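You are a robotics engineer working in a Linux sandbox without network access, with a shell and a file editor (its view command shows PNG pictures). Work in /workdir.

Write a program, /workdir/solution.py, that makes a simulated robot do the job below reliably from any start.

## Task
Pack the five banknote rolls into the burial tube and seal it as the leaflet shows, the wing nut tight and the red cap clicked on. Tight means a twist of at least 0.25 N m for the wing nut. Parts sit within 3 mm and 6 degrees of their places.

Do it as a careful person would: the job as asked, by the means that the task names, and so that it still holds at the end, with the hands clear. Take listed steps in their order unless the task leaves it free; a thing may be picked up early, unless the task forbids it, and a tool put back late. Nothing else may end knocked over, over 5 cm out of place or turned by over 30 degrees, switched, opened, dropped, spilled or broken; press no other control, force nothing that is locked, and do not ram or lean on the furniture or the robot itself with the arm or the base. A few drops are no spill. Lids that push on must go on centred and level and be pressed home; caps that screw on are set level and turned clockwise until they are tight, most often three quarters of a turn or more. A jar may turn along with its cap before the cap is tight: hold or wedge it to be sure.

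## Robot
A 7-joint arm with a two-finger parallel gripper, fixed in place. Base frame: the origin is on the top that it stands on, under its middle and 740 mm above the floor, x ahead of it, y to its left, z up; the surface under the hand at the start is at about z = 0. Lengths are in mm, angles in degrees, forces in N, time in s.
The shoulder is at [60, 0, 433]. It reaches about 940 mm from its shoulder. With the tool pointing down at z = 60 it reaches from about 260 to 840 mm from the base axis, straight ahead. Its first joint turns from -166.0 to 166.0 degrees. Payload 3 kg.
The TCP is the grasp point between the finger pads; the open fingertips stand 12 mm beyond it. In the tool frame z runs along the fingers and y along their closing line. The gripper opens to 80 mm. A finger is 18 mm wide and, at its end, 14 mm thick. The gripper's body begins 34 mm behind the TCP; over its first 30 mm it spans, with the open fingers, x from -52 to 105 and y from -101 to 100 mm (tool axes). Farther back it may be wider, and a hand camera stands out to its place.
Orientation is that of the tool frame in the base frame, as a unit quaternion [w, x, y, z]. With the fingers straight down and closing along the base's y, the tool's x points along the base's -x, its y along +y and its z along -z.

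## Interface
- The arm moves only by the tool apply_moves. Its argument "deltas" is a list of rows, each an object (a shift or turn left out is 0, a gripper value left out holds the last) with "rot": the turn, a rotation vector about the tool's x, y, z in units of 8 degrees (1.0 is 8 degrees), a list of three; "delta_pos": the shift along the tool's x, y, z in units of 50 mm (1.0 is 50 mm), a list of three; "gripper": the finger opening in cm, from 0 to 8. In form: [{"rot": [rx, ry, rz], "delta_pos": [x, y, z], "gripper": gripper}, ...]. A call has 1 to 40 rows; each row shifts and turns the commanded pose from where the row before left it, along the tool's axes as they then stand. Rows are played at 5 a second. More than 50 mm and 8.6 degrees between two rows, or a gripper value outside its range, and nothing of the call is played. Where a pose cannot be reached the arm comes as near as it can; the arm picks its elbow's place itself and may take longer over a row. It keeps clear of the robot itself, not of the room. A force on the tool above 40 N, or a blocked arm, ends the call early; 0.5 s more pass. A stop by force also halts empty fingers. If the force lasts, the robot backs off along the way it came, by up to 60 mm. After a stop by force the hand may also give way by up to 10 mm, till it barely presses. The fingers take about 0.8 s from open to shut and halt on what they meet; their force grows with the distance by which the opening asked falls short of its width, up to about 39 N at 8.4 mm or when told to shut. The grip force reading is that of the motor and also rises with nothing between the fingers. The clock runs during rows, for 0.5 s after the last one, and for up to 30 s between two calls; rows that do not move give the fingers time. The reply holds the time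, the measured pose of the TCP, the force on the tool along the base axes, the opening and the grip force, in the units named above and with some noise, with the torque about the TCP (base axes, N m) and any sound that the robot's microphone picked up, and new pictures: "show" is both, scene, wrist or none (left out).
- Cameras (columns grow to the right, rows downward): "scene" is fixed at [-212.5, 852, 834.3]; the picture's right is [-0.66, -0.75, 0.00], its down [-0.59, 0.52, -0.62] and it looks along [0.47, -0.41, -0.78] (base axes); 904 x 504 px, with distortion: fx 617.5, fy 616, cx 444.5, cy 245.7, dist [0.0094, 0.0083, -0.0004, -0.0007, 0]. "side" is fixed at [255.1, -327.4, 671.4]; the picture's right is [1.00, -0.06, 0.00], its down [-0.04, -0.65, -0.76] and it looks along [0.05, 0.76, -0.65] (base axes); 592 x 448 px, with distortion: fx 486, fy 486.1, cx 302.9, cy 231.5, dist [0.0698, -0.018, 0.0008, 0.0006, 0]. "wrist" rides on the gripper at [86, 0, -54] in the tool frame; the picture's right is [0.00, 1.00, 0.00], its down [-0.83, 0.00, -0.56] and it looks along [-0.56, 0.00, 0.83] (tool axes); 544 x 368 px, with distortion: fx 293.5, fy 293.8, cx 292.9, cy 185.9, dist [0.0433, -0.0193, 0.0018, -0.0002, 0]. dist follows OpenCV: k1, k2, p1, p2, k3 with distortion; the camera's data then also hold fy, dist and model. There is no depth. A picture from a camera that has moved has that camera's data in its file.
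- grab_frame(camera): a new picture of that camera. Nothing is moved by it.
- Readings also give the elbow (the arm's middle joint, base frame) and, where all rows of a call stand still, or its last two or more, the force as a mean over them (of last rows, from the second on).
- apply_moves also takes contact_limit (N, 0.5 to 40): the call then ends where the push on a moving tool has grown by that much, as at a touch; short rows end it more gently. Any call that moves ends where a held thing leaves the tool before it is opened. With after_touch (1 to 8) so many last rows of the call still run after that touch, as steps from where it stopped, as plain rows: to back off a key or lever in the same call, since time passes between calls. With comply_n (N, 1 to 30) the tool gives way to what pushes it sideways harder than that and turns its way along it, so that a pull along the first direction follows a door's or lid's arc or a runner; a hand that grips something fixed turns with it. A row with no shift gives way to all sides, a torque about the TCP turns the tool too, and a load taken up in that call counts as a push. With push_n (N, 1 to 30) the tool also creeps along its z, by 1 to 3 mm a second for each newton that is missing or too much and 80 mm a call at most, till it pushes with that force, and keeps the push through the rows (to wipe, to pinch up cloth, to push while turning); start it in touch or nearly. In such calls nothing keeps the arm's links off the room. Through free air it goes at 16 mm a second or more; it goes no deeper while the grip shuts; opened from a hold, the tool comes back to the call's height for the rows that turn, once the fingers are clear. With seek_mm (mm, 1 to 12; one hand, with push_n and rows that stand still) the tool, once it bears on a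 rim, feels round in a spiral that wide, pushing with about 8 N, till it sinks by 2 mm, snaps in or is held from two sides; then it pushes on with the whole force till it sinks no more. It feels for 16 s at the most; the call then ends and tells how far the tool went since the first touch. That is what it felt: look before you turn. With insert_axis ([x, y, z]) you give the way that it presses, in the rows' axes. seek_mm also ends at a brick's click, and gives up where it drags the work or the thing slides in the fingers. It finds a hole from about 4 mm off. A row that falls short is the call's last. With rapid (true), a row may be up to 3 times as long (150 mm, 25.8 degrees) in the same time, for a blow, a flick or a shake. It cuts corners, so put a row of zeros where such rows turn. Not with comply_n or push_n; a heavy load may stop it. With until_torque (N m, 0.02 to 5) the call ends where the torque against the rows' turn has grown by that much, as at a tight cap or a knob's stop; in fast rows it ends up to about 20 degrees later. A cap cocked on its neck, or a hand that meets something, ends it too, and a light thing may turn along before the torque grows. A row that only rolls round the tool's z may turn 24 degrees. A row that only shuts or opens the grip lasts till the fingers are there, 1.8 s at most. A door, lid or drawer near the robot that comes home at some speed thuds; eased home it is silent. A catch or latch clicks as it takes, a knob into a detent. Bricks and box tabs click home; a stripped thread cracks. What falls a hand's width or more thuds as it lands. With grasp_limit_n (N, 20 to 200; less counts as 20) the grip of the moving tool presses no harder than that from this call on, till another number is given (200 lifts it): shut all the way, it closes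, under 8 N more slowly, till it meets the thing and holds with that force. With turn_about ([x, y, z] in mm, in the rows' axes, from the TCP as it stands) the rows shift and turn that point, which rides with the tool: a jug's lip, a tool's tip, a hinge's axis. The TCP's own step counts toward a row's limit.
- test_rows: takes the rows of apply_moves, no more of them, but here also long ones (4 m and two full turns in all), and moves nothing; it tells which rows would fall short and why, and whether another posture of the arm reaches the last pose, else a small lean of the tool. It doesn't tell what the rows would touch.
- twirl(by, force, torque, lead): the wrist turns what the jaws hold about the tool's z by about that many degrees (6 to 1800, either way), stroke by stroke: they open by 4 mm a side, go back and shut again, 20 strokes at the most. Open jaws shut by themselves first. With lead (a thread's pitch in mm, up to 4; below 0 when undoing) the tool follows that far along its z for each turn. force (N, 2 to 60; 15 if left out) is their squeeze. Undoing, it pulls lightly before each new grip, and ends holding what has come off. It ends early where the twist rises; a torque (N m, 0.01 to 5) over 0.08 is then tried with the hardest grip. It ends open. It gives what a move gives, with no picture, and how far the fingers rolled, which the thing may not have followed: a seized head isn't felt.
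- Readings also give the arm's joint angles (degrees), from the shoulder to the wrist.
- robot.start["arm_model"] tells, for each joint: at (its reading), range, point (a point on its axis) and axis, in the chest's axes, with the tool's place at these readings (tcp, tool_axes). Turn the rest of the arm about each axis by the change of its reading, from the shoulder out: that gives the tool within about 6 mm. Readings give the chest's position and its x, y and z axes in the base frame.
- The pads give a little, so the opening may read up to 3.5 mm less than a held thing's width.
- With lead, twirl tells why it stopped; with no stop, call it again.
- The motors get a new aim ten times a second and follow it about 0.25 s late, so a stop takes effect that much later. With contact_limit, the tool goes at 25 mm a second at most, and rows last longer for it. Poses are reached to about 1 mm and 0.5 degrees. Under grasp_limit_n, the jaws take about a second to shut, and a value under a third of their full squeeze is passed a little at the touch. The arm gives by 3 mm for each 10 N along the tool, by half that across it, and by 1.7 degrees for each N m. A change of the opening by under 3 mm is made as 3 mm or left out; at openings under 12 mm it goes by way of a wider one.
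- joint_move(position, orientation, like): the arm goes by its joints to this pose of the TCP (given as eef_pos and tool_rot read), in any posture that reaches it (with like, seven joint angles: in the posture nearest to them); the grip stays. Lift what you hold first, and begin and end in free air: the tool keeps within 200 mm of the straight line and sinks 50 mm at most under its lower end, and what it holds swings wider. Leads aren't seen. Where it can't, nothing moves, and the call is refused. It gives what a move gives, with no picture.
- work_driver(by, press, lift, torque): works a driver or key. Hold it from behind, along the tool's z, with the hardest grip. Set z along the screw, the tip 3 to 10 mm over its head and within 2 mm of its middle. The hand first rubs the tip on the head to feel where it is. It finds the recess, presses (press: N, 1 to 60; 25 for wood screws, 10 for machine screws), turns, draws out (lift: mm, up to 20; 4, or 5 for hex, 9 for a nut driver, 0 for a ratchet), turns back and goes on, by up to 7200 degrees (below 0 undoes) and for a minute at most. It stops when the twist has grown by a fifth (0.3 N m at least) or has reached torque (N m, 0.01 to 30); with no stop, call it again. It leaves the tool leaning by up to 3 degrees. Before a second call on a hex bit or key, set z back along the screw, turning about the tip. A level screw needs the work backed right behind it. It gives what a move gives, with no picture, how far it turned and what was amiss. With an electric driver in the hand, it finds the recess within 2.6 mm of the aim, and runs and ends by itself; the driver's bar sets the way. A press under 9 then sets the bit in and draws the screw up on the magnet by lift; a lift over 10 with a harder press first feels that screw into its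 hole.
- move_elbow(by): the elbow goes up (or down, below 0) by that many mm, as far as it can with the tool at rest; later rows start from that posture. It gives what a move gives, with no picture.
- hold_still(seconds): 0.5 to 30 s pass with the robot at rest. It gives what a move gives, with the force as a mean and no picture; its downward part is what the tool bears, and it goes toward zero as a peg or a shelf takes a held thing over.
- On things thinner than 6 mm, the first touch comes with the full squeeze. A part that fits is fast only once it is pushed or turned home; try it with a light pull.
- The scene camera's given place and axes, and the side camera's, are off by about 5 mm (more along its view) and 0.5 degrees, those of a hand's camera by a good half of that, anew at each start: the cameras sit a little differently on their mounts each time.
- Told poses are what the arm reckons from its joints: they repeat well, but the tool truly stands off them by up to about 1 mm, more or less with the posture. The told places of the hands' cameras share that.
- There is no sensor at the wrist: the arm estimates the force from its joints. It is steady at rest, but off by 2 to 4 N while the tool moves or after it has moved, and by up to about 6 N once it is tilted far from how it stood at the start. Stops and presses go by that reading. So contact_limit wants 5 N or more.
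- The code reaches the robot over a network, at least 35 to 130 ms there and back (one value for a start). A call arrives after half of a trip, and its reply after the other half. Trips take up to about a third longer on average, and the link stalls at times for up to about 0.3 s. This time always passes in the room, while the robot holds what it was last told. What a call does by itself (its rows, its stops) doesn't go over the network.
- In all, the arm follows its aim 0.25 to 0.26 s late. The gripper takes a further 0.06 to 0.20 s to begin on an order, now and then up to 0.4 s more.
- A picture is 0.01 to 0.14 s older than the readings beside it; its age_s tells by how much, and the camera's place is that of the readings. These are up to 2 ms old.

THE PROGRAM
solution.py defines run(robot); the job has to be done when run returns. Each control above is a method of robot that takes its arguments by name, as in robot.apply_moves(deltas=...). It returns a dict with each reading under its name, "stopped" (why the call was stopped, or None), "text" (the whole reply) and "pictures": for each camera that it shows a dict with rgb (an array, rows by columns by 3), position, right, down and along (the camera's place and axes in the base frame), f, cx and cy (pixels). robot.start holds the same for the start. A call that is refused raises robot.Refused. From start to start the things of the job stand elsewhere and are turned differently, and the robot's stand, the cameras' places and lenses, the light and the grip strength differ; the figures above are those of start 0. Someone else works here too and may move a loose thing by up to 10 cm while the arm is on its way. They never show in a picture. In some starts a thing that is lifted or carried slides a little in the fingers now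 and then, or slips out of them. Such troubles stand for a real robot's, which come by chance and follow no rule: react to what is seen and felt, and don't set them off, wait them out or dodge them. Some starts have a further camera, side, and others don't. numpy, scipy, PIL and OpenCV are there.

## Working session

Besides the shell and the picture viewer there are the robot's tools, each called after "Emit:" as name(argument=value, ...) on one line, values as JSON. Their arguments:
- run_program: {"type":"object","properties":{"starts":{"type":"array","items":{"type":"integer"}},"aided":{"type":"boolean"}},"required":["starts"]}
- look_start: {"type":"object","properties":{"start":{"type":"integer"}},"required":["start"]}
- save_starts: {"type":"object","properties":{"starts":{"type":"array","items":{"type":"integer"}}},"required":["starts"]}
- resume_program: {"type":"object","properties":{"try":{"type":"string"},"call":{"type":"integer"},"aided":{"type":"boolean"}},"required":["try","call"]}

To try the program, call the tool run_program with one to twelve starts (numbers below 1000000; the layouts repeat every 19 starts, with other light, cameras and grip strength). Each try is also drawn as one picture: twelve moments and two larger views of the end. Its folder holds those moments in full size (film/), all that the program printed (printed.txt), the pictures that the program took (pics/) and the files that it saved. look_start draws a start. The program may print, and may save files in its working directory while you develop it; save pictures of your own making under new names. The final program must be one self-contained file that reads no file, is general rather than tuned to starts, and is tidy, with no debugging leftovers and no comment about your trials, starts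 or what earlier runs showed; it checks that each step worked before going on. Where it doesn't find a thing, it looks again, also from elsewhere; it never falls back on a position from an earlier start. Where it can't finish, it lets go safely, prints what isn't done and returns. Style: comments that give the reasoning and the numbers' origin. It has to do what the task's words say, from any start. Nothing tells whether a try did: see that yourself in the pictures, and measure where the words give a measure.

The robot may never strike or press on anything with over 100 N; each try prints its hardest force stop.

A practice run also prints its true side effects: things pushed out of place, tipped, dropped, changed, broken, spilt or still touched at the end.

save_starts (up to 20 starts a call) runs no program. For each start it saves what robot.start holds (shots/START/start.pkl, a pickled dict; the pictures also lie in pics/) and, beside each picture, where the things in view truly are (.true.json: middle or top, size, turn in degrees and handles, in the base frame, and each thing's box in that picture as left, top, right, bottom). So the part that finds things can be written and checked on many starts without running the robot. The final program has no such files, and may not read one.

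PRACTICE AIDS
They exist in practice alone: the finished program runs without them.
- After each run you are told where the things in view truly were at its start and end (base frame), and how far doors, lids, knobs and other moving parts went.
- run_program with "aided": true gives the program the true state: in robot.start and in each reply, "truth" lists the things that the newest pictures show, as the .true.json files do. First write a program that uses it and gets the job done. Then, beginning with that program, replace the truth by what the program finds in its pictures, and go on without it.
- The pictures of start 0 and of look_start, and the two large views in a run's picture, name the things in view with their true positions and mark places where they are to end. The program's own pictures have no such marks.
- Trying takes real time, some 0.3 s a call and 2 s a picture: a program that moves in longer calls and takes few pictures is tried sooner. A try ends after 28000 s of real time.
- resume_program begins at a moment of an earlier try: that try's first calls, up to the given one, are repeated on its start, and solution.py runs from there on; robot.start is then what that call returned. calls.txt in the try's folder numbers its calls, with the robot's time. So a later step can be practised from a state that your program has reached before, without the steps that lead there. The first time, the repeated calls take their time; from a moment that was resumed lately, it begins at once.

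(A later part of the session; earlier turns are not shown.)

View /workdir/w/m2.png

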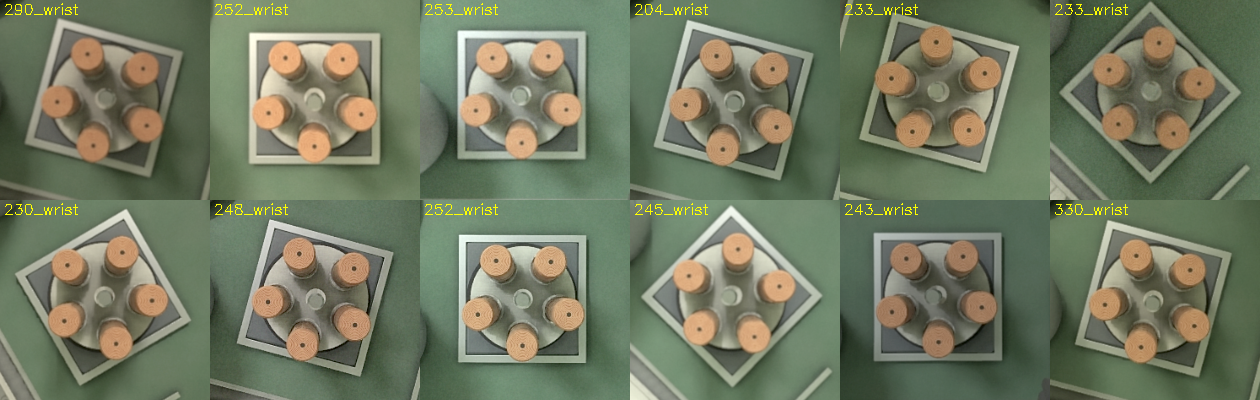

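View /workdir/runs/056_start174/film.png

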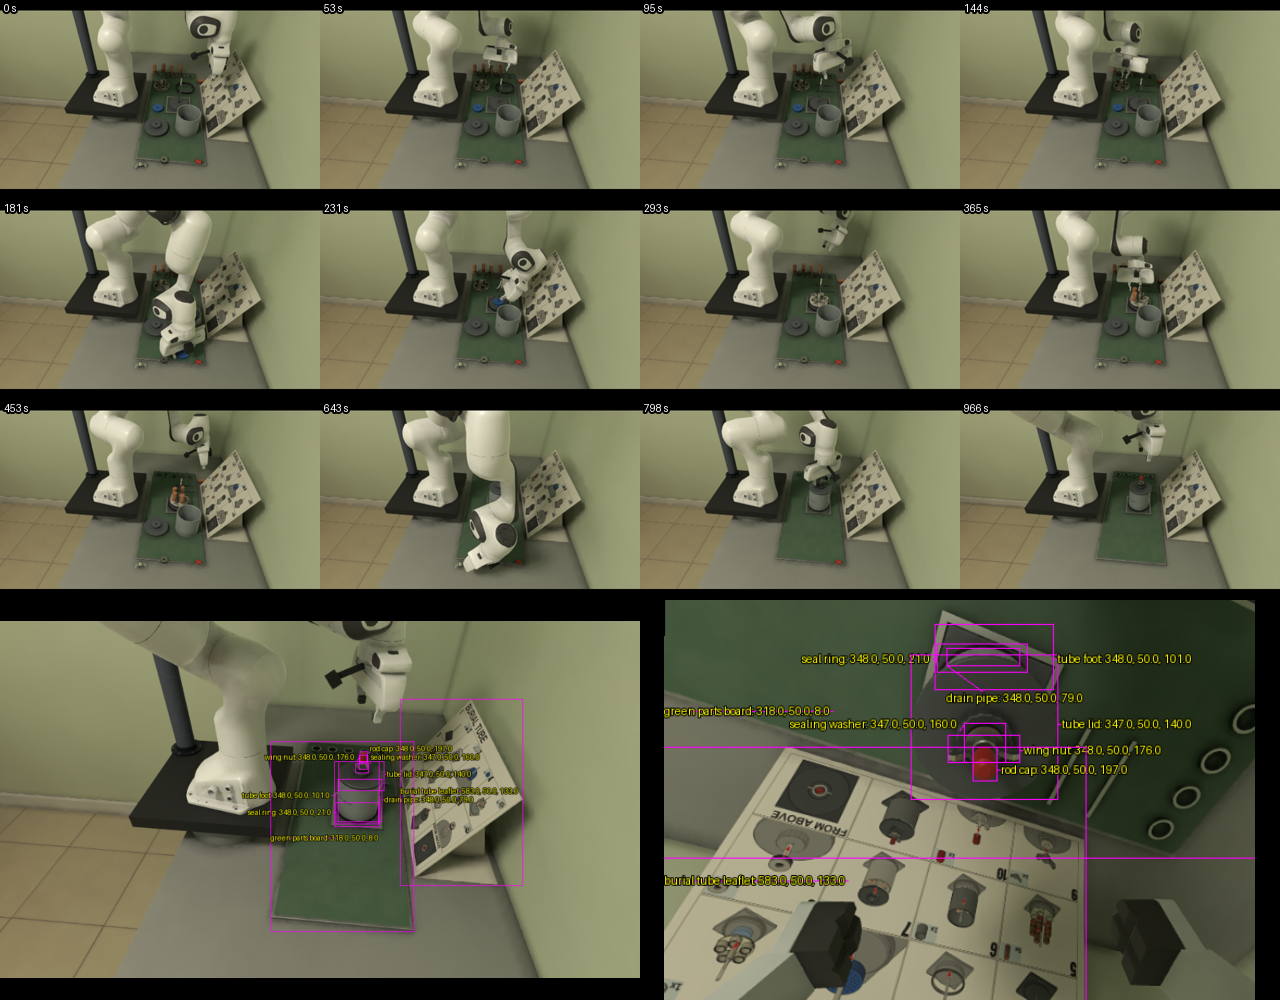

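Emit:
run_program(starts=[186,187,188,189,190,191,192,193,194,195,196,197])

```text
start 186: the program ran to its end; ended at 986 s after 445 calls; force stops 0; side effects: none; picture: runs/057_start186/film.png
truly, at the start (base frame, mm): seal ring middle [388.0, 460.0, 17.0], turned -90.0 degrees; drying puck middle [218.0, 370.0, 15.0], turned -90.0 degrees; roll carrier middle [240.0, 470.0, 32.0], turned -90.0 degrees; orange banknote roll middle [524.0, 559.0, 12.0], turned -85.0 degrees; orange banknote roll middle [339.0, 618.0, 41.0], turned 91.0 degrees; orange banknote roll middle [437.0, 640.0, 41.0], turned -133.0 degrees; orange banknote roll middle [209.0, 641.0, 41.0], turned -139.0 degrees; orange banknote roll middle [278.0, 644.0, 41.0], turned 106.0 degrees; drain pipe middle [395.0, 114.0, 63.0], turned 93.0 degrees; tube lid middle [240.0, 125.0, 24.0], turned -90.0 degrees; sealing washer middle [447.0, -2.0, 13.0], turned -109.0 degrees; wing nut middle [283.0, -26.0, 19.0], turned 21.0 degrees; rod cap middle [405.0, -34.0, 16.0], turned -50.0 degrees
truly, at the end (base frame, mm): seal ring middle [347.0, 299.0, 21.0], turned -116.0 degrees; drying puck middle [348.0, 299.0, 39.0], turned -70.0 degrees; roll carrier middle [347.0, 300.0, 70.0], turned -91.0 degrees; orange banknote roll middle [358.0, 334.0, 83.0], turned 159.0 degrees; orange banknote roll middle [358.0, 267.0, 83.0], turned 174.0 degrees; orange banknote roll middle [318.0, 280.0, 83.0], turned 130.0 degrees; orange banknote roll middle [383.0, 301.0, 83.0], turned -165.0 degrees; orange banknote roll middle [319.0, 321.0, 83.0], turned 41.0 degrees; drain pipe middle [347.0, 300.0, 79.0], turned 96.0 degrees; tube lid middle [347.0, 300.0, 140.0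], turned -70.0 degrees; sealing washer middle [347.0, 299.0, 160.0], turned -65.0 degrees; wing nut middle [347.0, 300.0, 176.0], turned 54.0 degrees; rod cap middle [347.0, 300.0, 197.0], turned 18.0 degrees; tube foot middle [347.0, 300.0, 101.0], turned -90.0 degrees; green parts board middle [318.0, 300.0, 8.0], turned -90.0 degrees; burial tube leaflet middle [582.0, 290.0, 133.0], turned -90.0 degrees
Trouble with the ring: the hand did not arrive (stopped in row 7: the held thing left the tool; the commanded pose is now the measured one).
Trouble with the roll: the hand did not arrive (stopped in row 7: the held thing left the tool; the commanded pose is now the measured one).
Trouble with the roll: the arm was stopped on its way (the held thing left the tool; the commanded pose is now the measured one).
The nut resists with 0.58 N m.
The cap has clicked.
The tube is packed and sealed.

start 187: the program ran to its end; ended at 827 s after 402 calls; force stops 0; side effects: none; picture: runs/057_start187/film.png
truly, at the start (base frame, mm): seal ring middle [388.0, 110.0, 17.0], turned -90.0 degrees; drying puck middle [218.0, 20.0, 15.0], turned -90.0 degrees; roll carrier middle [240.0, 120.0, 32.0], turned -90.0 degrees; orange banknote roll middle [461.0, 275.0, 41.0], turned 17.0 degrees; orange banknote roll middle [465.0, 229.0, 41.0], turned 133.0 degrees; orange banknote roll middle [331.0, 333.0, 12.0], turned 179.0 degrees; orange banknote roll middle [283.0, 338.0, 12.0], turned 178.0 degrees; orange banknote roll middle [206.0, 341.0, 12.0], turned 177.0 degrees; drain pipe middle [366.0, -183.0, 63.0], turned -90.0 degrees; tube lid middle [240.0, -225.0, 24.0], turned -90.0 degrees; sealing washer middle [197.0, -411.0, 9.0],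 turned 156.0 degrees; wing nut middle [223.0, -356.0, 19.0], turned 15.0 degrees; rod cap middle [435.0, -395.0, 16.0], turned 26.0 degrees; burial tube leaflet middle [583.0, -50.0, 133.0], turned -90.0 degrees; tube foot middle [348.0, -50.0, 101.0], turned -90.0 degrees; green parts board middle [318.0, -50.0, 8.0], turned -90.0 degrees
truly, at the end (base frame, mm): seal ring middle [348.0, -51.0, 21.0], turned -161.0 degrees; drying puck middle [348.0, -51.0, 39.0], turned -73.0 degrees; roll carrier middle [347.0, -50.0, 70.0], turned -90.0 degrees; orange banknote roll middle [320.0, -71.0, 83.0], turned -115.0 degrees; orange banknote roll middle [359.0, -17.0, 83.0], turned 93.0 degrees; orange banknote roll middle [382.0, -51.0, 83.0], turned -170.0 degrees; orange banknote roll middle [358.0, -83.0, 83.0], turned 171.0 degrees; orange banknote roll middle [319.0, -29.0, 83.0], turned 36.0 degrees; drain pipe middle [348.0, -50.0, 79.0], turned -60.0 degrees; tube lid middle [348.0, -51.0, 140.0], turned -71.0 degrees; sealing washer middle [348.0, -51.0, 160.0], turned 42.0 degrees; wing nut middle [348.0, -50.0, 176.0], turned 44.0 degrees; rod cap middle [348.0, -50.0, 197.0], turned -89.0 degrees; tube foot middle [348.0, -50.0, 101.0], turned -91.0 degrees; green parts board middle [318.0, -50.0, 8.0], turned -90.0 degrees; burial tube leaflet middle [583.0, -50.0, 133.0], turned -90.0 degrees
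The nut resists with 0.51 N m.
The nut is not yet as it should be.
The cap has clicked.
The tube is packed and sealed.

start 188: the program ran to its end; ended at 918 s after 438 calls; force stops 1, the hardest at 40 N; side effects: none; picture: runs/057_start188/film.png
truly, at the start (base frame, mm): seal ring middle [388.0, 210.0, 17.0], turned -90.0 degrees; drying puck middle [238.0, 55.0, 15.0], turned -80.0 degrees; roll carrier middle [240.0, 220.0, 32.0], turned -90.0 degrees; orange banknote roll middle [414.0, 458.0, 33.0], turned -127.0 degrees; orange banknote roll middle [512.0, 308.0, 12.0], turned -88.0 degrees; orange banknote roll middle [242.0, 387.0, 41.0], turned 23.0 degrees; orange banknote roll middle [263.0, 345.0, 41.0], turned -90.0 degrees; orange banknote roll middle [135.0, 436.0, 12.0], turned 43.0 degrees; drain pipe middle [394.0, -140.0, 63.0], turned -69.0 degrees; tube lid middle [240.0, -125.0, 24.0], turned -90.0 degrees; sealing washer middle [426.0, -304.0, 11.0], turned 13.0 degrees; wing nut middle [191.0, -290.0, 19.0], turned 140.0 degrees; rod cap middle [349.0, -289.0, 16.0], turned 123.0 degrees; burial tube leaflet middle [583.0, 50.0, 133.0], turned -90.0 degrees; tube foot middle [348.0, 50.0, 101.0], turned -90.0 degrees; green parts board middle [318.0, 50.0, 8.0], turned -90.0 degrees
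truly, at the end (base frame, mm): seal ring middle [349.0, 50.0, 21.0], turned -163.0 degrees; drying puck middle [348.0, 50.0, 39.0], turned -41.0 degrees; roll carrier middle [348.0, 50.0, 70.0], turned -90.0 degrees; orange banknote roll middle [359.0, 17.0, 83.0], turned 152.0 degrees; orange banknote roll middle [382.0, 50.0, 83.0], turned 101.0 degrees; orange banknote roll middle [320.0, 30.0, 83.0], turned -96.0 degrees; orange banknote roll middle [320.0, 72.0, 83.0], turned -49.0 degrees; orange banknote roll middle [359.0, 83.0, 83.0], turned 64.0 degrees; drain pipe middle [348.0, 50.0, 79.0], turned -78.0 degrees; tube lid middle [349.0, 50.0, 140.0], turned -50.0 degrees; sealing washer middle [348.0, 51.0, 160.0], turned -53.0 degrees; wing nut middle [348.0, 50.0, 176.0], turned -127.0 degrees; rod cap middle [348.0, 50.0, 197.0], turned -25.0 degrees; tube foot middle [348.0, 50.0, 101.0], turned -91.0 degrees; green parts board middle [318.0, 50.0, 8.0], turned -90.0 degrees; burial tube leaflet middle [583.0, 50.0, 133.0], turned -90.0 degrees
Trouble with the carrier: the hand did not arrive (stopped in row 7: the held thing left the tool; the commanded pose is now the measured one).
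The nut resists with 0.54 N m.
The cap has clicked.
The tube is packed and sealed.

start 189: the program ran to its end; ended at 888 s after 425 calls; force stops 0; side effects: none; picture: runs/057_start189/film.png
truly, at the start (base frame, mm): seal ring middle [388.0, 160.0, 17.0], turned -90.0 degrees; drying puck middle [234.0, -36.0, 15.0], turned 87.0 degrees; roll carrier middle [240.0, 170.0, 32.0], turned -90.0 degrees; orange banknote roll middle [341.0, 314.0, 41.0], turned 0.0 degrees; orange banknote roll middle [215.0, 402.0, 12.0], turned -167.0 degrees; orange banknote roll middle [397.0, 340.0, 41.0], turned 169.0 degrees; orange banknote roll middle [263.0, 295.0, 41.0], turned -90.0 degrees; orange banknote roll middle [308.0, 397.0, 12.0], turned -176.0 degrees; drain pipe middle [388.0, -160.0, 63.0], turned -90.0 degrees; tube lid middle [240.0, -175.0, 24.0], turned -90.0 degrees; sealing washer middle [420.0, -338.0, 13.0], turned -51.0 degrees; wing nut middle [362.0, -331.0, 19.0], turned 76.0 degrees; rod cap middle [198.0, -334.0, 15.0], turned 66.0 degrees; tube foot middle [348.0, 0.0, 101.0], turned -90.0 degrees; green parts board middle [318.0, 0.0, 8.0], turned -90.0 degrees
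truly, at the end (base frame, mm): seal ring middle [348.0, 0.0, 21.0], turned -112.0 degrees; drying puck middle [347.0, 0.0, 39.0], turned 114.0 degrees; roll carrier middle [347.0, 0.0, 70.0], turned -90.0 degrees; orange banknote roll middle [319.0, -20.0, 83.0], turned -170.0 degrees; orange banknote roll middle [383.0, 0.0, 83.0], turned -47.0 degrees; orange banknote roll middle [358.0, 34.0, 83.0], turned 150.0 degrees; orange banknote roll middle [319.0, 20.0, 83.0], turned -91.0 degrees; orange banknote roll middle [358.0, -32.0, 83.0], turned -51.0 degrees; drain pipe middle [347.0, 0.0, 79.0], turned -90.0 degrees; tube lid middle [348.0, 0.0, 140.0], turned -70.0 degrees; sealing washer middle [347.0, 0.0, 160.0], turned -25.0 degrees; wing nut middle [348.0, 0.0, 176.0], turned 25.0 degrees; rod cap middle [348.0, 0.0, 197.0], turned -21.0 degrees; tube foot middle [348.0, 0.0, 101.0], turned -91.0 degrees; green parts board middle [318.0, 0.0, 8.0], turned -90.0 degrees; burial tube leaflet middle [580.0, -46.0, 133.0], turned -90.0 degrees
Trouble with the nut: the nut is not where it was.
The nut resists with 0.70 N m.
The cap has clicked.
The tube is packed and sealed.

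start 190: the program ran to its end; ended at 859 s after 406 calls; force stops 0; side effects: none; picture: runs/057_start190/film.png
truly, at the start (base frame, mm): seal ring middle [388.0, 560.0, 17.0], turned -90.0 degrees; drying puck middle [218.0, 470.0, 15.0], turned -90.0 degrees; roll carrier middle [240.0, 570.0, 32.0], turned -90.0 degrees; orange banknote roll middle [397.0, 734.0, 41.0], turned 163.0 degrees; orange banknote roll middle [265.0, 740.0, 41.0], turned 0.0 degrees; orange banknote roll middle [318.0, 695.0, 41.0], turned -90.0 degrees; orange banknote roll middle [293.0, 787.0, 12.0], turned -174.0 degrees; orange banknote roll middle [123.0, 728.0, 12.0], turned -90.0 degrees; drain pipe middle [388.0, 240.0, 63.0], turned -90.0 degrees; tube lid middle [240.0, 225.0, 24.0], turned -90.0 degrees; sealing washer middle [393.0, 69.0, 13.0], turned -176.0 degrees; wing nut middle [322.0, 56.0, 19.0], turned -107.0 degrees; rod cap middle [450.0, 111.0, 16.0], turned -165.0 degrees; burial tube leaflet middle [583.0, 400.0, 133.0], turned -90.0 degrees; tube foot middle [348.0, 400.0, 101.0], turned -90.0 degrees; green parts board middle [318.0, 400.0, 8.0], turned -90.0 degrees
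truly, at the end (base frame, mm): seal ring middle [348.0, 401.0, 21.0], turned -111.0 degrees; drying puck middle [347.0, 400.0, 39.0], turned -42.0 degrees; roll carrier middle [348.0, 401.0, 70.0], turned -91.0 degrees; orange banknote roll middle [320.0, 422.0, 83.0], turned -48.0 degrees; orange banknote roll middle [358.0, 367.0, 83.0], turned 89.0 degrees; orange banknote roll middle [319.0, 380.0, 83.0], turned 39.0 degrees; orange banknote roll middle [359.0, 434.0, 83.0], turned 115.0 degrees; orange banknote roll middle [383.0, 400.0, 83.0], turned 37.0 degrees; drain pipe middle [348.0, 400.0, 79.0], turned -61.0 degrees; tube lid middle [348.0, 400.0, 140.0], turned -71.0 degrees; sealing washer middle [347.0, 400.0, 160.0], turned -143.0 degrees; wing nut middle [348.0, 400.0, 176.0], turned -85.0 degrees; rod cap middle [348.0, 400.0, 197.0], turned -67.0 degrees; tube foot middle [348.0, 400.0, 101.0], turned -91.0 degrees; green parts board middle [318.0, 400.0, 8.0], turned -90.0 degrees; burial tube leaflet middle [583.0, 400.0, 133.0], turned -90.0 degrees
Trouble with the roll: the roll is not where it was.
The nut resists with 0.53 N m.
The cap has clicked.
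The tube is packed and sealed.

start 191: the program ran to its end; ended at 891 s after 422 calls; force stops 0; side effects: none; picture: runs/057_start191/film.png
truly, at the start (base frame, mm): seal ring middle [352.0, -197.0, 17.0], turned -135.0 degrees; drying puck middle [168.0, -153.0, 15.0], turned 51.0 degrees; roll carrier middle [255.0, -85.0, 32.0], turned -135.0 degrees; orange banknote roll middle [493.0, -231.0, 12.0], turned -140.0 degrees; orange banknote roll middle [437.0, -91.0, 41.0], turned -135.0 degrees; orange banknote roll middle [568.0, -177.0, 12.0], turned -133.0 degrees; orange banknote roll middle [255.0, 81.0, 12.0], turned -131.0 degrees; orange banknote roll middle [420.0, -16.0, 41.0], turned 52.0 degrees; drain pipe middle [96.0, -444.0, 63.0], turned -43.0 degrees; tube lid middle [11.0, -329.0, 24.0], turned -135.0 degrees; sealing washer middle [69.0, -563.0, 13.0], turned 126.0 degrees; wing nut middle [-23.0, -498.0, 19.0], turned 91.0 degrees; rod cap middle [-58.0, -566.0, 8.0], turned 1.0 degrees; burial tube leaflet middle [377.0, -447.0, 133.0], turned -135.0 degrees; tube foot middle [211.0, -281.0, 101.0], turned -135.0 degrees; green parts board middle [189.0, -260.0, 8.0], turned -135.0 degrees
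truly, at the end (base frame, mm): seal ring middle [211.0, -282.0, 21.0], turned 141.0 degrees; drying puck middle [211.0, -282.0, 39.0], turned -7.0 degrees; roll carrier middle [210.0, -281.0, 70.0], turned -136.0 degrees; orange banknote roll middle [234.0, -306.0, 83.0], turned -20.0 degrees; orange banknote roll middle [176.0, -275.0, 83.0], turned 101.0 degrees; orange banknote roll middle [242.0, -266.0, 83.0], turned 138.0 degrees; orange banknote roll middle [194.0, -313.0, 83.0], turned 96.0 degrees; orange banknote roll middle [205.0, -246.0, 83.0], turned 86.0 degrees; drain pipe middle [211.0, -281.0, 79.0], turned -37.0 degrees; tube lid middle [211.0, -281.0, 140.0], turned -141.0 degrees; sealing washer middle [211.0, -281.0, 160.0], turned 149.0 degrees; wing nut middle [211.0, -282.0, 176.0], turned 161.0 degrees; rod cap middle [211.0, -282.0, 197.0], turned -84.0 degrees; tube foot middle [211.0, -282.0, 101.0], turned -136.0 degrees; green parts board middle [189.0, -260.0, 8.0], turned -135.0 degrees; burial tube leaflet middle [377.0, -447.0, 133.0], turned -135.0 degrees
The nut resists with 0.52 N m.
The cap has clicked.
The tube is packed and sealed.

start 192: the program ran to its end; ended at 958 s after 455 calls; force stops 0; side effects: none; picture: runs/057_start192/film.png
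truly, at the start (base frame, mm): seal ring middle [388.0, 110.0, 17.0], turned -90.0 degrees; drying puck middle [241.0, -5.0, 15.0], turned -16.0 degrees; roll carrier middle [240.0, 120.0, 32.0], turned -90.0 degrees; orange banknote roll middle [270.0, 298.0, 41.0], turned 28.0 degrees; orange banknote roll middle [480.0, 310.0, 33.0], turned 94.0 degrees; orange banknote roll middle [500.0, 216.0, 12.0], turned 90.0 degrees; orange banknote roll middle [402.0, 288.0, 41.0], turned 91.0 degrees; orange banknote roll middle [184.0, 289.0, 41.0], turned 159.0 degrees; drain pipe middle [388.0, -210.0, 63.0], turned -90.0 degrees; tube lid middle [240.0, -225.0, 24.0], turned -90.0 degrees; sealing washer middle [443.0, -315.0, 13.0], turned 73.0 degrees; wing nut middle [204.0, -411.0, 11.0], turned 14.0 degrees; rod cap middle [464.0, -373.0, 16.0], turned -102.0 degrees; burial tube leaflet middle [583.0, -50.0, 133.0], turned -90.0 degrees; tube foot middle [348.0, -50.0, 101.0], turned -90.0 degrees; green parts board middle [318.0, -50.0, 8.0], turned -90.0 degrees
truly, at the end (base frame, mm): seal ring middle [348.0, -51.0, 21.0], turned -162.0 degrees; drying puck middle [348.0, -49.0, 39.0], turned 115.0 degrees; roll carrier middle [347.0, -50.0, 70.0], turned -91.0 degrees; orange banknote roll middle [320.0, -30.0, 83.0], turned 46.0 degrees; orange banknote roll middle [358.0, -84.0, 83.0], turned 30.0 degrees; orange banknote roll middle [382.0, -51.0, 83.0], turned -123.0 degrees; orange banknote roll middle [359.0, -17.0, 83.0], turned 80.0 degrees; orange banknote roll middle [319.0, -70.0, 83.0], turned -2.0 degrees; drain pipe middle [348.0, -50.0, 79.0], turned -79.0 degrees; tube lid middle [348.0, -50.0, 140.0], turned -71.0 degrees; sealing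 washer middle [347.0, -50.0, 160.0], turned 126.0 degrees; wing nut middle [348.0, -50.0, 176.0], turned 42.0 degrees; rod cap middle [348.0, -50.0, 197.0], turned -99.0 degrees; tube foot middle [348.0, -50.0, 101.0], turned -91.0 degrees; green parts board middle [318.0, -50.0, 8.0], turned -90.0 degrees; burial tube leaflet middle [583.0, -50.0, 133.0], turned -90.0 degrees
The roll is not yet as it should be.
Trouble with the roll: there is no room to take the roll.
The nut resists with 0.50 N m.
The cap has clicked.
The tube is packed and sealed.

start 193: the program ran to its end; ended at 1038 s after 461 calls; force stops 0; side effects: none; picture: runs/057_start193/film.png
truly, at the start (base frame, mm): seal ring middle [388.0, 210.0, 17.0], turned -90.0 degrees; drying puck middle [236.0, 10.0, 15.0], turned -41.0 degrees; roll carrier middle [240.0, 220.0, 32.0], turned -90.0 degrees; orange banknote roll middle [509.0, 302.0, 12.0], turned 90.0 degrees; orange banknote roll middle [357.0, 386.0, 41.0], turned -147.0 degrees; orange banknote roll middle [294.0, 370.0, 41.0], turned -90.0 degrees; orange banknote roll middle [180.0, 371.0, 41.0], turned 57.0 degrees; orange banknote roll middle [240.0, 393.0, 41.0], turned 44.0 degrees; drain pipe middle [388.0, -110.0, 63.0], turned -90.0 degrees; tube lid middle [240.0, -125.0, 24.0], turned -90.0 degrees; sealing washer middle [290.0, -297.0, 13.0], turned -118.0 degrees; wing nut middle [197.0, -329.0, 8.0], turned 13.0 degrees; rod cap middle [434.0, -292.0, 16.0], turned 170.0 degrees; burial tube leaflet middle [583.0, 50.0, 133.0], turned -90.0 degrees; tube foot middle [348.0, 50.0, 101.0], turned -90.0 degrees; green parts board middle [318.0, 50.0, 8.0], turned -90.0 degrees
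truly, at the end (base frame, mm): seal ring middle [348.0, 51.0, 21.0], turned -134.0 degrees; drying puck middle [348.0, 50.0, 39.0], turned 147.0 degrees; roll carrier middle [348.0, 50.0, 70.0], turned -91.0 degrees; orange banknote roll middle [382.0, 49.0, 83.0], turned -40.0 degrees; orange banknote roll middle [319.0, 31.0, 83.0], turned 82.0 degrees; orange banknote roll middle [319.0, 71.0, 83.0], turned -38.0 degrees; orange banknote roll middle [359.0, 83.0, 83.0], turned 40.0 degrees; orange banknote roll middle [357.0, 17.0, 83.0], turned -38.0 degrees; drain pipe middle [349.0, 50.0, 79.0], turned -71.0 degrees; tube lid middle [349.0, 50.0, 140.0], turned -50.0 degrees; sealing washer middle [348.0, 50.0, 160.0], turned -62.0 degrees; wing nut middle [348.0, 50.0, 176.0], turned 112.0 degrees; rod cap middle [348.0, 50.0, 197.0], turned 49.0 degrees; tube foot middle [348.0, 50.0, 101.0], turned -91.0 degrees; green parts board middle [318.0, 50.0, 8.0], turned -90.0 degrees; burial tube leaflet middle [583.0, 50.0, 133.0], turned -90.0 degrees
Trouble with the roll: the arm was stopped on its way (the held thing left the tool; the commanded pose is now the measured one).
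The nut resists with 0.56 N m.
The cap has clicked.
The tube is packed and sealed.

start 194: the program ran to its end; ended at 935 s after 338 calls; force stops 0; side effects: none; picture: runs/057_start194/film.png
truly, at the start (base frame, mm): seal ring middle [388.0, 160.0, 17.0], turned -90.0 degrees; drying puck middle [226.0, -51.0, 15.0], turned 175.0 degrees; roll carrier middle [240.0, 170.0, 32.0], turned -90.0 degrees; orange banknote roll middle [286.0, 392.0, 12.0], turned -8.0 degrees; orange banknote roll middle [373.0, 295.0, 41.0], turned -90.0 degrees; orange banknote roll middle [318.0, 295.0, 41.0], turned -90.0 degrees; orange banknote roll middle [361.0, 349.0, 41.0], turned -147.0 degrees; orange banknote roll middle [377.0, 398.0, 12.0], turned 2.0 degrees; drain pipe middle [375.0, -185.0, 63.0], turned 9.0 degrees; tube lid middle [240.0, -175.0, 24.0], turned -90.0 degrees; sealing washer middle [387.0, -295.0, 13.0], turned -114.0 degrees; wing nut middle [494.0, -330.0, 9.0], turned 85.0 degrees; rod cap middle [209.0, -385.0, 7.0], turned -1.0 degrees; burial tube leaflet middle [583.0, 0.0, 133.0], turned -90.0 degrees; tube foot middle [348.0, 0.0, 101.0], turned -90.0 degrees; green parts board middle [318.0, 0.0, 8.0], turned -90.0 degrees
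truly, at the end (base frame, mm): seal ring middle [348.0, -1.0, 21.0], turned -150.0 degrees; drying puck middle [347.0, 1.0, 39.0], turned -155.0 degrees; roll carrier middle [347.0, 0.0, 70.0], turned -89.0 degrees; orange banknote roll middle [357.0, 33.0, 83.0], turned 175.0 degrees; orange banknote roll middle [318.0, 20.0, 83.0], turned -39.0 degrees; orange banknote roll middle [358.0, -33.0, 83.0], turned -163.0 degrees; orange banknote roll middle [319.0, -21.0, 83.0], turned 103.0 degrees; orange banknote roll middle [381.0, 0.0, 83.0], turned 60.0 degrees; drain pipe middle [347.0, 0.0, 79.0], turned 28.0 degrees; tube lid middle [347.0, 0.0, 140.0], turned -40.0 degrees; sealing washer middle [347.0, 0.0, 161.0], turned -71.0 degrees; wing nut middle [458.0, -232.0, 17.0], turned -14.0 degrees; rod cap middle [209.0, -385.0, 7.0], turned -1.0 degrees; burial tube leaflet middle [583.0, 0.0, 133.0], turned -90.0 degrees; tube foot middle [347.0, 0.0, 101.0], turned -90.0 degrees; green parts board middle [318.0, 0.0, 8.0], turned -90.0 degrees
Trouble with the nut: the arm was stopped on its way (the held thing left the tool; the commanded pose is now the measured one).
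Trouble with the nut: the hand finds no way to put the nut in its place.
Trouble with the nut: the hand finds no way to put the nut in its place.
Trouble with the nut: the hand finds no way to put the nut in its place.
Trouble with the nut: the hand finds no way to put the nut in its place.
Trouble with the nut: the hand finds no way to put the nut in its place.
Trouble with the nut: the hand finds no way to put the nut in its place.
Stopped: seven attempts with the nut failed. Not done: put the nut on, tighten the nut, put the cap on, click the cap home.

start 195: the program ran to its end; ended at 857 s after 421 calls; force stops 0; side effects: none; picture: runs/057_start195/film.png
truly, at the start (base frame, mm): seal ring middle [387.0, -161.0, 17.0], turned -135.0 degrees; drying puck middle [221.0, -122.0, 15.0], turned -139.0 degrees; roll carrier middle [290.0, -49.0, 32.0], turned -135.0 degrees; orange banknote roll middle [503.0, -141.0, 41.0], turned 40.0 degrees; orange banknote roll middle [520.0, 45.0, 12.0], turned 136.0 degrees; orange banknote roll middle [602.0, -133.0, 12.0], turned -131.0 degrees; orange banknote roll middle [393.0, 91.0, 41.0], turned -39.0 degrees; orange banknote roll middle [516.0, -41.0, 41.0], turned -118.0 degrees; drain pipe middle [175.0, -368.0, 63.0], turned 38.0 degrees; tube lid middle [46.0, -293.0, 24.0], turned -135.0 degrees; sealing washer middle [-116.0, -397.0, 9.0], turned 60.0 degrees; wing nut middle [98.0, -551.0, 19.0], turned 125.0 degrees; rod cap middle [14.0, -504.0, 16.0], turned -154.0 degrees; burial tube leaflet middle [412.0, -412.0, 133.0], turned -135.0 degrees; tube foot middle [246.0, -246.0, 101.0], turned -135.0 degrees; green parts board middle [225.0, -225.0, 8.0], turned -135.0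 degrees
truly, at the end (base frame, mm): seal ring middle [246.0, -246.0, 21.0], turned 151.0 degrees; drying puck middle [246.0, -247.0, 39.0], turned -7.0 degrees; roll carrier middle [246.0, -246.0, 70.0], turned -135.0 degrees; orange banknote roll middle [278.0, -230.0, 83.0], turned 95.0 degrees; orange banknote roll middle [230.0, -277.0, 83.0], turned 97.0 degrees; orange banknote roll middle [271.0, -271.0, 83.0], turned 121.0 degrees; orange banknote roll middle [241.0, -211.0, 83.0], turned -6.0 degrees; orange banknote roll middle [211.0, -241.0, 83.0], turned 107.0 degrees; drain pipe middle [246.0, -246.0, 79.0], turned 54.0 degrees; tube lid middle [246.0, -246.0, 140.0], turned -101.0 degrees; sealing washer middle [246.0, -246.0, 160.0], turned 134.0 degrees; wing nut middle [246.0, -246.0, 176.0], turned 162.0 degrees; rod cap middle [246.0, -246.0, 197.0], turned -47.0 degrees; tube foot middle [246.0, -246.0, 101.0], turned -136.0 degrees; green parts board middle [225.0, -225.0, 8.0], turned -135.0 degrees; burial tube leaflet middle [412.0, -412.0, 133.0], turned -135.0 degrees
The nut resists with 0.52 N m.
The cap has clicked.
The tube is packed and sealed.

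start 196: the program ran to its end; ended at 107 s after 53 calls; force stops 0; side effects: none; picture: runs/057_start196/film.png
truly, at the start (base frame, mm): seal ring middle [388.0, 210.0, 17.0], turned -90.0 degrees; drying puck middle [218.0, 120.0, 15.0], turned -90.0 degrees; roll carrier middle [240.0, 220.0, 32.0], turned -90.0 degrees; orange banknote roll middle [465.0, 385.0, 41.0], turned 9.0 degrees; orange banknote roll middle [373.0, 345.0, 41.0], turned -90.0 degrees; orange banknote roll middle [320.0, 382.0, 41.0], turned 22.0 degrees; orange banknote roll middle [262.0, 377.0, 41.0], turned 32.0 degrees; orange banknote roll middle [170.0, 345.0, 41.0], turned 18.0 degrees; drain pipe middle [388.0, -121.0, 63.0], turned -139.0 degrees; tube lid middle [240.0, -125.0, 24.0], turned -90.0 degrees; sealing washer middle [262.0, -305.0, 11.0], turned 112.0 degrees; wing nut middle [441.0, -285.0, 19.0], turned 178.0 degrees; rod cap middle [317.0, -297.0, 15.0], turned 17.0 degrees; burial tube leaflet middle [583.0, 50.0, 133.0], turned -90.0 degrees; tube foot middle [348.0, 50.0, 101.0], turned -90.0 degrees; green parts board middle [318.0, 50.0, 8.0], turned -90.0 degrees
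truly, at the end (base frame, mm): seal ring middle [348.0, 49.0, 21.0], turned -112.0 degrees; drying puck middle [218.0, 120.0, 15.0], turned -90.0 degrees; roll carrier middle [240.0, 220.0, 32.0], turned -90.0 degrees; orange banknote roll middle [465.0, 385.0, 41.0], turned 9.0 degrees; orange banknote roll middle [373.0, 345.0, 41.0], turned -90.0 degrees; orange banknote roll middle [320.0, 382.0, 41.0], turned 22.0 degrees; orange banknote roll middle [262.0, 377.0, 41.0], turned 32.0 degrees; orange banknote roll middle [170.0, 345.0, 41.0], turned 18.0 degrees; drain pipe middle [388.0, -121.0, 63.0], turned -139.0 degrees; tube lid middle [240.0, -125.0, 24.0], turned -90.0 degrees; sealing washer middle [262.0, -305.0, 11.0], turned 112.0 degrees; wing nut middle [441.0, -285.0, 19.0], turned 178.0 degrees; rod cap middle [317.0, -297.0, 15.0], turned 17.0 degrees; tube foot middle [348.0, 49.0, 101.0], turned -90.0 degrees; green parts board middle [318.0, 50.0, 8.0], turned -90.0 degrees; burial tube leaflet middle [583.0, 50.0, 133.0], turned -90.0 degrees
Trouble with the ring: the ring is not seen in the hand.
Trouble with the ring: the ring is not seen in the hand.
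Trouble with the ring: the ring is not seen in the hand.
Trouble with the ring: there is no place to put the ring down.
Trouble with the ring: the ring is not seen in the hand.
Trouble with the ring: the ring is not seen in the hand.
Trouble with the ring: there is no place to put the ring down.
Stopped: seven attempts with the ring failed. Not done: put the ring on, put the puck on, put the carrier on, put the roll on, put the roll on, put the roll on, put the roll on, put the roll on, check the carrier, put the pipe on, put the lid on, put the washer on, put the nut on, tighten the nut, put the cap on, click the cap home.

start 197: the program ran to its end; ended at 861 s after 423 calls; force stops 0; side effects: none; picture: runs/057_start197/film.png
truly, at the start (base frame, mm): seal ring middle [388.0, 560.0, 17.0], turned -90.0 degrees; drying puck middle [233.0, 464.0, 15.0], turned -40.0 degrees; roll carrier middle [240.0, 570.0, 32.0], turned -90.0 degrees; orange banknote roll middle [425.0, 729.0, 41.0], turned 170.0 degrees; orange banknote roll middle [455.0, 661.0, 41.0], turned -3.0 degrees; orange banknote roll middle [295.0, 737.0, 41.0], turned 123.0 degrees; orange banknote roll middle [132.0, 699.0, 12.0], turned -91.0 degrees; orange banknote roll middle [216.0, 801.0, 12.0], turned 0.0 degrees; drain pipe middle [388.0, 240.0, 63.0], turned -90.0 degrees; tube lid middle [240.0, 225.0, 24.0], turned -90.0 degrees; sealing washer middle [386.0, 47.0, 11.0], turned 30.0 degrees; wing nut middle [450.0, 39.0, 14.0], turned -110.0 degrees; rod cap middle [293.0, 60.0, 16.0], turned -101.0 degrees; tube foot middle [348.0, 400.0, 101.0], turned -90.0 degrees; burial tube leaflet middle [583.0, 400.0, 133.0], turned -90.0 degrees; green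 parts board middle [318.0, 400.0, 8.0], turned -90.0 degrees
truly, at the end (base frame, mm): seal ring middle [349.0, 400.0, 21.0], turned -111.0 degrees; drying puck middle [349.0, 400.0, 39.0], turned -65.0 degrees; roll carrier middle [348.0, 400.0, 70.0], turned -90.0 degrees; orange banknote roll middle [319.0, 420.0, 83.0], turned -40.0 degrees; orange banknote roll middle [359.0, 366.0, 83.0], turned 106.0 degrees; orange banknote roll middle [319.0, 379.0, 83.0], turned -179.0 degrees; orange banknote roll middle [382.0, 400.0, 83.0], turned 17.0 degrees; orange banknote roll middle [358.0, 432.0, 83.0], turned 148.0 degrees; drain pipe middle [348.0, 400.0, 79.0], turned -61.0 degrees; tube lid middle [348.0, 400.0, 140.0], turned -72.0 degrees; sealing washer middle [348.0, 400.0, 160.0], turned 146.0 degrees; wing nut middle [348.0, 400.0, 176.0], turned 170.0 degrees; rod cap middle [348.0, 400.0, 197.0], turned -87.0 degrees; tube foot middle [348.0, 400.0, 101.0], turned -91.0 degrees; green parts board middle [318.0, 400.0, 8.0], turned -90.0 degrees; burial tube leaflet middle [583.0, 400.0, 133.0], turned -90.0 degrees
The nut resists with 0.65 N m.
The cap has clicked.
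The tube is packed and sealed.
```

```bash
cd /workdir; md5sum solution.py w/final_056.py; cat runs/057_start196/calls.txt | tr '\n' ';'; echo; ls runs/057_start196/pics | grep png | tr '\n' ' '; echo; cat w/off.py; cat w/mos.py
```

```text
4aa388b7babc4ab9f1e8a631e94877e6  solution.py
4aa388b7babc4ab9f1e8a631e94877e6  w/final_056.py
1 2.7 s joint_move;2 4.2 s apply_moves;3 5.5 s joint_move;4 6.3 s apply_moves;5 7.8 s joint_move;6 8.6 s apply_moves;7 10.6 s joint_move;8 11.3 s apply_moves;9 13.6 s joint_move;10 15.2 s apply_moves;11 18.4 s joint_move;12 19.1 s apply_moves;13 20.6 s joint_move;14 21.4 s apply_moves;15 23.2 s joint_move;16 24.0 s apply_moves;17 55.9 s joint_move;18 56.7 s apply_moves;19 57.8 s apply_moves;20 58.5 s apply_moves;21 59.8 s apply_moves;22 61.8 s apply_moves;23 63.2 s apply_moves;24 65.2 s apply_moves;25 66.9 s joint_move;26 67.8 s joint_move;27 68.6 s apply_moves;28 69.7 s apply_moves;29 70.9 s apply_moves;30 72.2 s joint_move;31 73.0 s apply_moves;32 74.1 s apply_moves;33 75.3 s apply_moves;34 76.5 s joint_move;35 77.3 s apply_moves;36 78.4 s apply_moves;37 79.6 s apply_moves;38 80.6 s apply_moves;39 81.8 s apply_moves;40 83.0 s joint_move;41 83.8 s apply_moves;42 84.9 s apply_moves;43 86.1 s apply_moves;44 87.3 s joint_move;45 88.1 s apply_moves;46 89.2 s apply_moves;47 90.6 s apply_moves;48 91.5 s apply_moves;49 92.9 s apply_moves;50 101.5 s apply_moves;51 103.8 s apply_moves;52 104.8 s apply_moves;53 106.6 s apply_moves;
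000_scene.png 000_side.png 000_wrist.png 002_wrist.png 005_wrist.png 007_wrist.png 010_wrist.png 012_wrist.png 015_wrist.png 017_wrist.png 019_wrist.png 023_wrist.png 025_wrist.png 034_wrist.png 039_wrist.png 043_wrist.png 051_wrist.png 055_wrist.png 
# offline helpers: a bench from a saved state, and the views of a run
from lib import *
def states(run,s): return sorted(glob.glob(f'/workdir/runs/{run:03d}_start{s}/state*.pkl'))
class Stub:
    class Refused(Exception): pass
    start=tr.start(0)
def bench_of(f):
    st=pickle.load(open(f,'rb')); b=Job(Stub); A=np.array
    b.mount,b.camera=st['mount'],st['camera']; b.lay_out(st['board']); b.foot=Thing(FOOT,st['foot']); b.leaflet=Thing(LEAFLET,st['leaflet'])
    b.loose,b.built=([Thing(SHAPES[x[0]],x[1],*x[2:]) for x in st[k]] for k in('loose','built')); b.shunned=[]; b.n=st['n']
    return b
def wfiles(run,s): return sorted(glob.glob(f'/workdir/runs/{run:03d}_start{s}/pics/*_wrist.png'),key=lambda f:int(f.split('/')[-1][:-10]))
def wview(f,b,width=0):
    v=View(pic(f),b.mount); tool=v.told@inv(b.camera); v.clear=v.without([put(tool,k.corners) for k in fingers(width)+fingers(80)],2); v.f=f; return v
def facing(files,b,p,n=2):
    out=[]
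    for f in files:
        d=json.load(open(f[:-4]+'.json')); r=np.array(p)-d['position']; out.append((norm(r)*(1+8*(1-unit(r)@d['along'])),f))
    return [f for _,f in sorted(out)[:n]]
def bench_from(run,s):
    "replay the survey's calibration from a run's first pictures"
    F=wfiles(run,s); b=Job(Stub); V=[View(pic(f)) for f in F[:9]]
    if F[0].endswith('000_wrist.png'): V=V[1:]
    V=V[:8]
    for v in V: v.clear=v.without([put(v.told@inv(b.camera),k.corners) for k in fingers(80)],2)
    B=rough_board(V[:5]); r=np.arange(-21,22,3); B=best_motion(Thing(BOARD,B),slides(B,r,r,np.arange(-3,3.1,.75)),V[:5],[])[1].T
    b.mount,B,miss=calibrate(V,B,[STAND]); b.lay_out(B); b.find_leaflet(V); b.foot=fit(b.foot,V[-3:],[],[.6,.6,0,0,0,0],(2,1.5)); b.V=V
    return b
import cv2,sys,glob,numpy as np
def mos(files,out,cols=3,sc=1.0,crop=None,gain=True):
    ims=[]
    for f in files:
        im=cv2.imread(f) if isinstance(f,str) else f
        if crop: im=im[crop[1]:crop[3],crop[0]:crop[2]]
        im=cv2.resize(im,None,fx=sc,fy=sc,interpolation=cv2.INTER_CUBIC)
        if gain: im=(255*(im/255.)**.7).astype(np.uint8)
        if isinstance(f,str): cv2.putText(im,f.split('/')[-1][:-4],(3,14),0,.5,(0,255,255),1)
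        ims.append(im)
    h=max(i.shape[0] for i in ims); w=max(i.shape[1] for i in ims)
    rows=(len(ims)+cols-1)//cols
    M=np.zeros((rows*h,cols*w,3),np.uint8)
    for k,i in enumerate(ims): M[k//cols*h:k//cols*h+i.shape[0],k%cols*w:k%cols*w+i.shape[1]]=i
    cv2.imwrite(out,M)
if __name__=='__main__':
    import argparse
    p=argparse.ArgumentParser(); p.add_argument('f',nargs='+'); p.add_argument('-c',type=int,default=3); p.add_argument('-s',type=float,default=1); p.add_argument('-o',default='/workdir/w/m.png'); p.add_argument('-r',type=int,nargs=4)
    a=p.parse_args(); mos(a.f,a.o,a.c,a.s,a.r)
```

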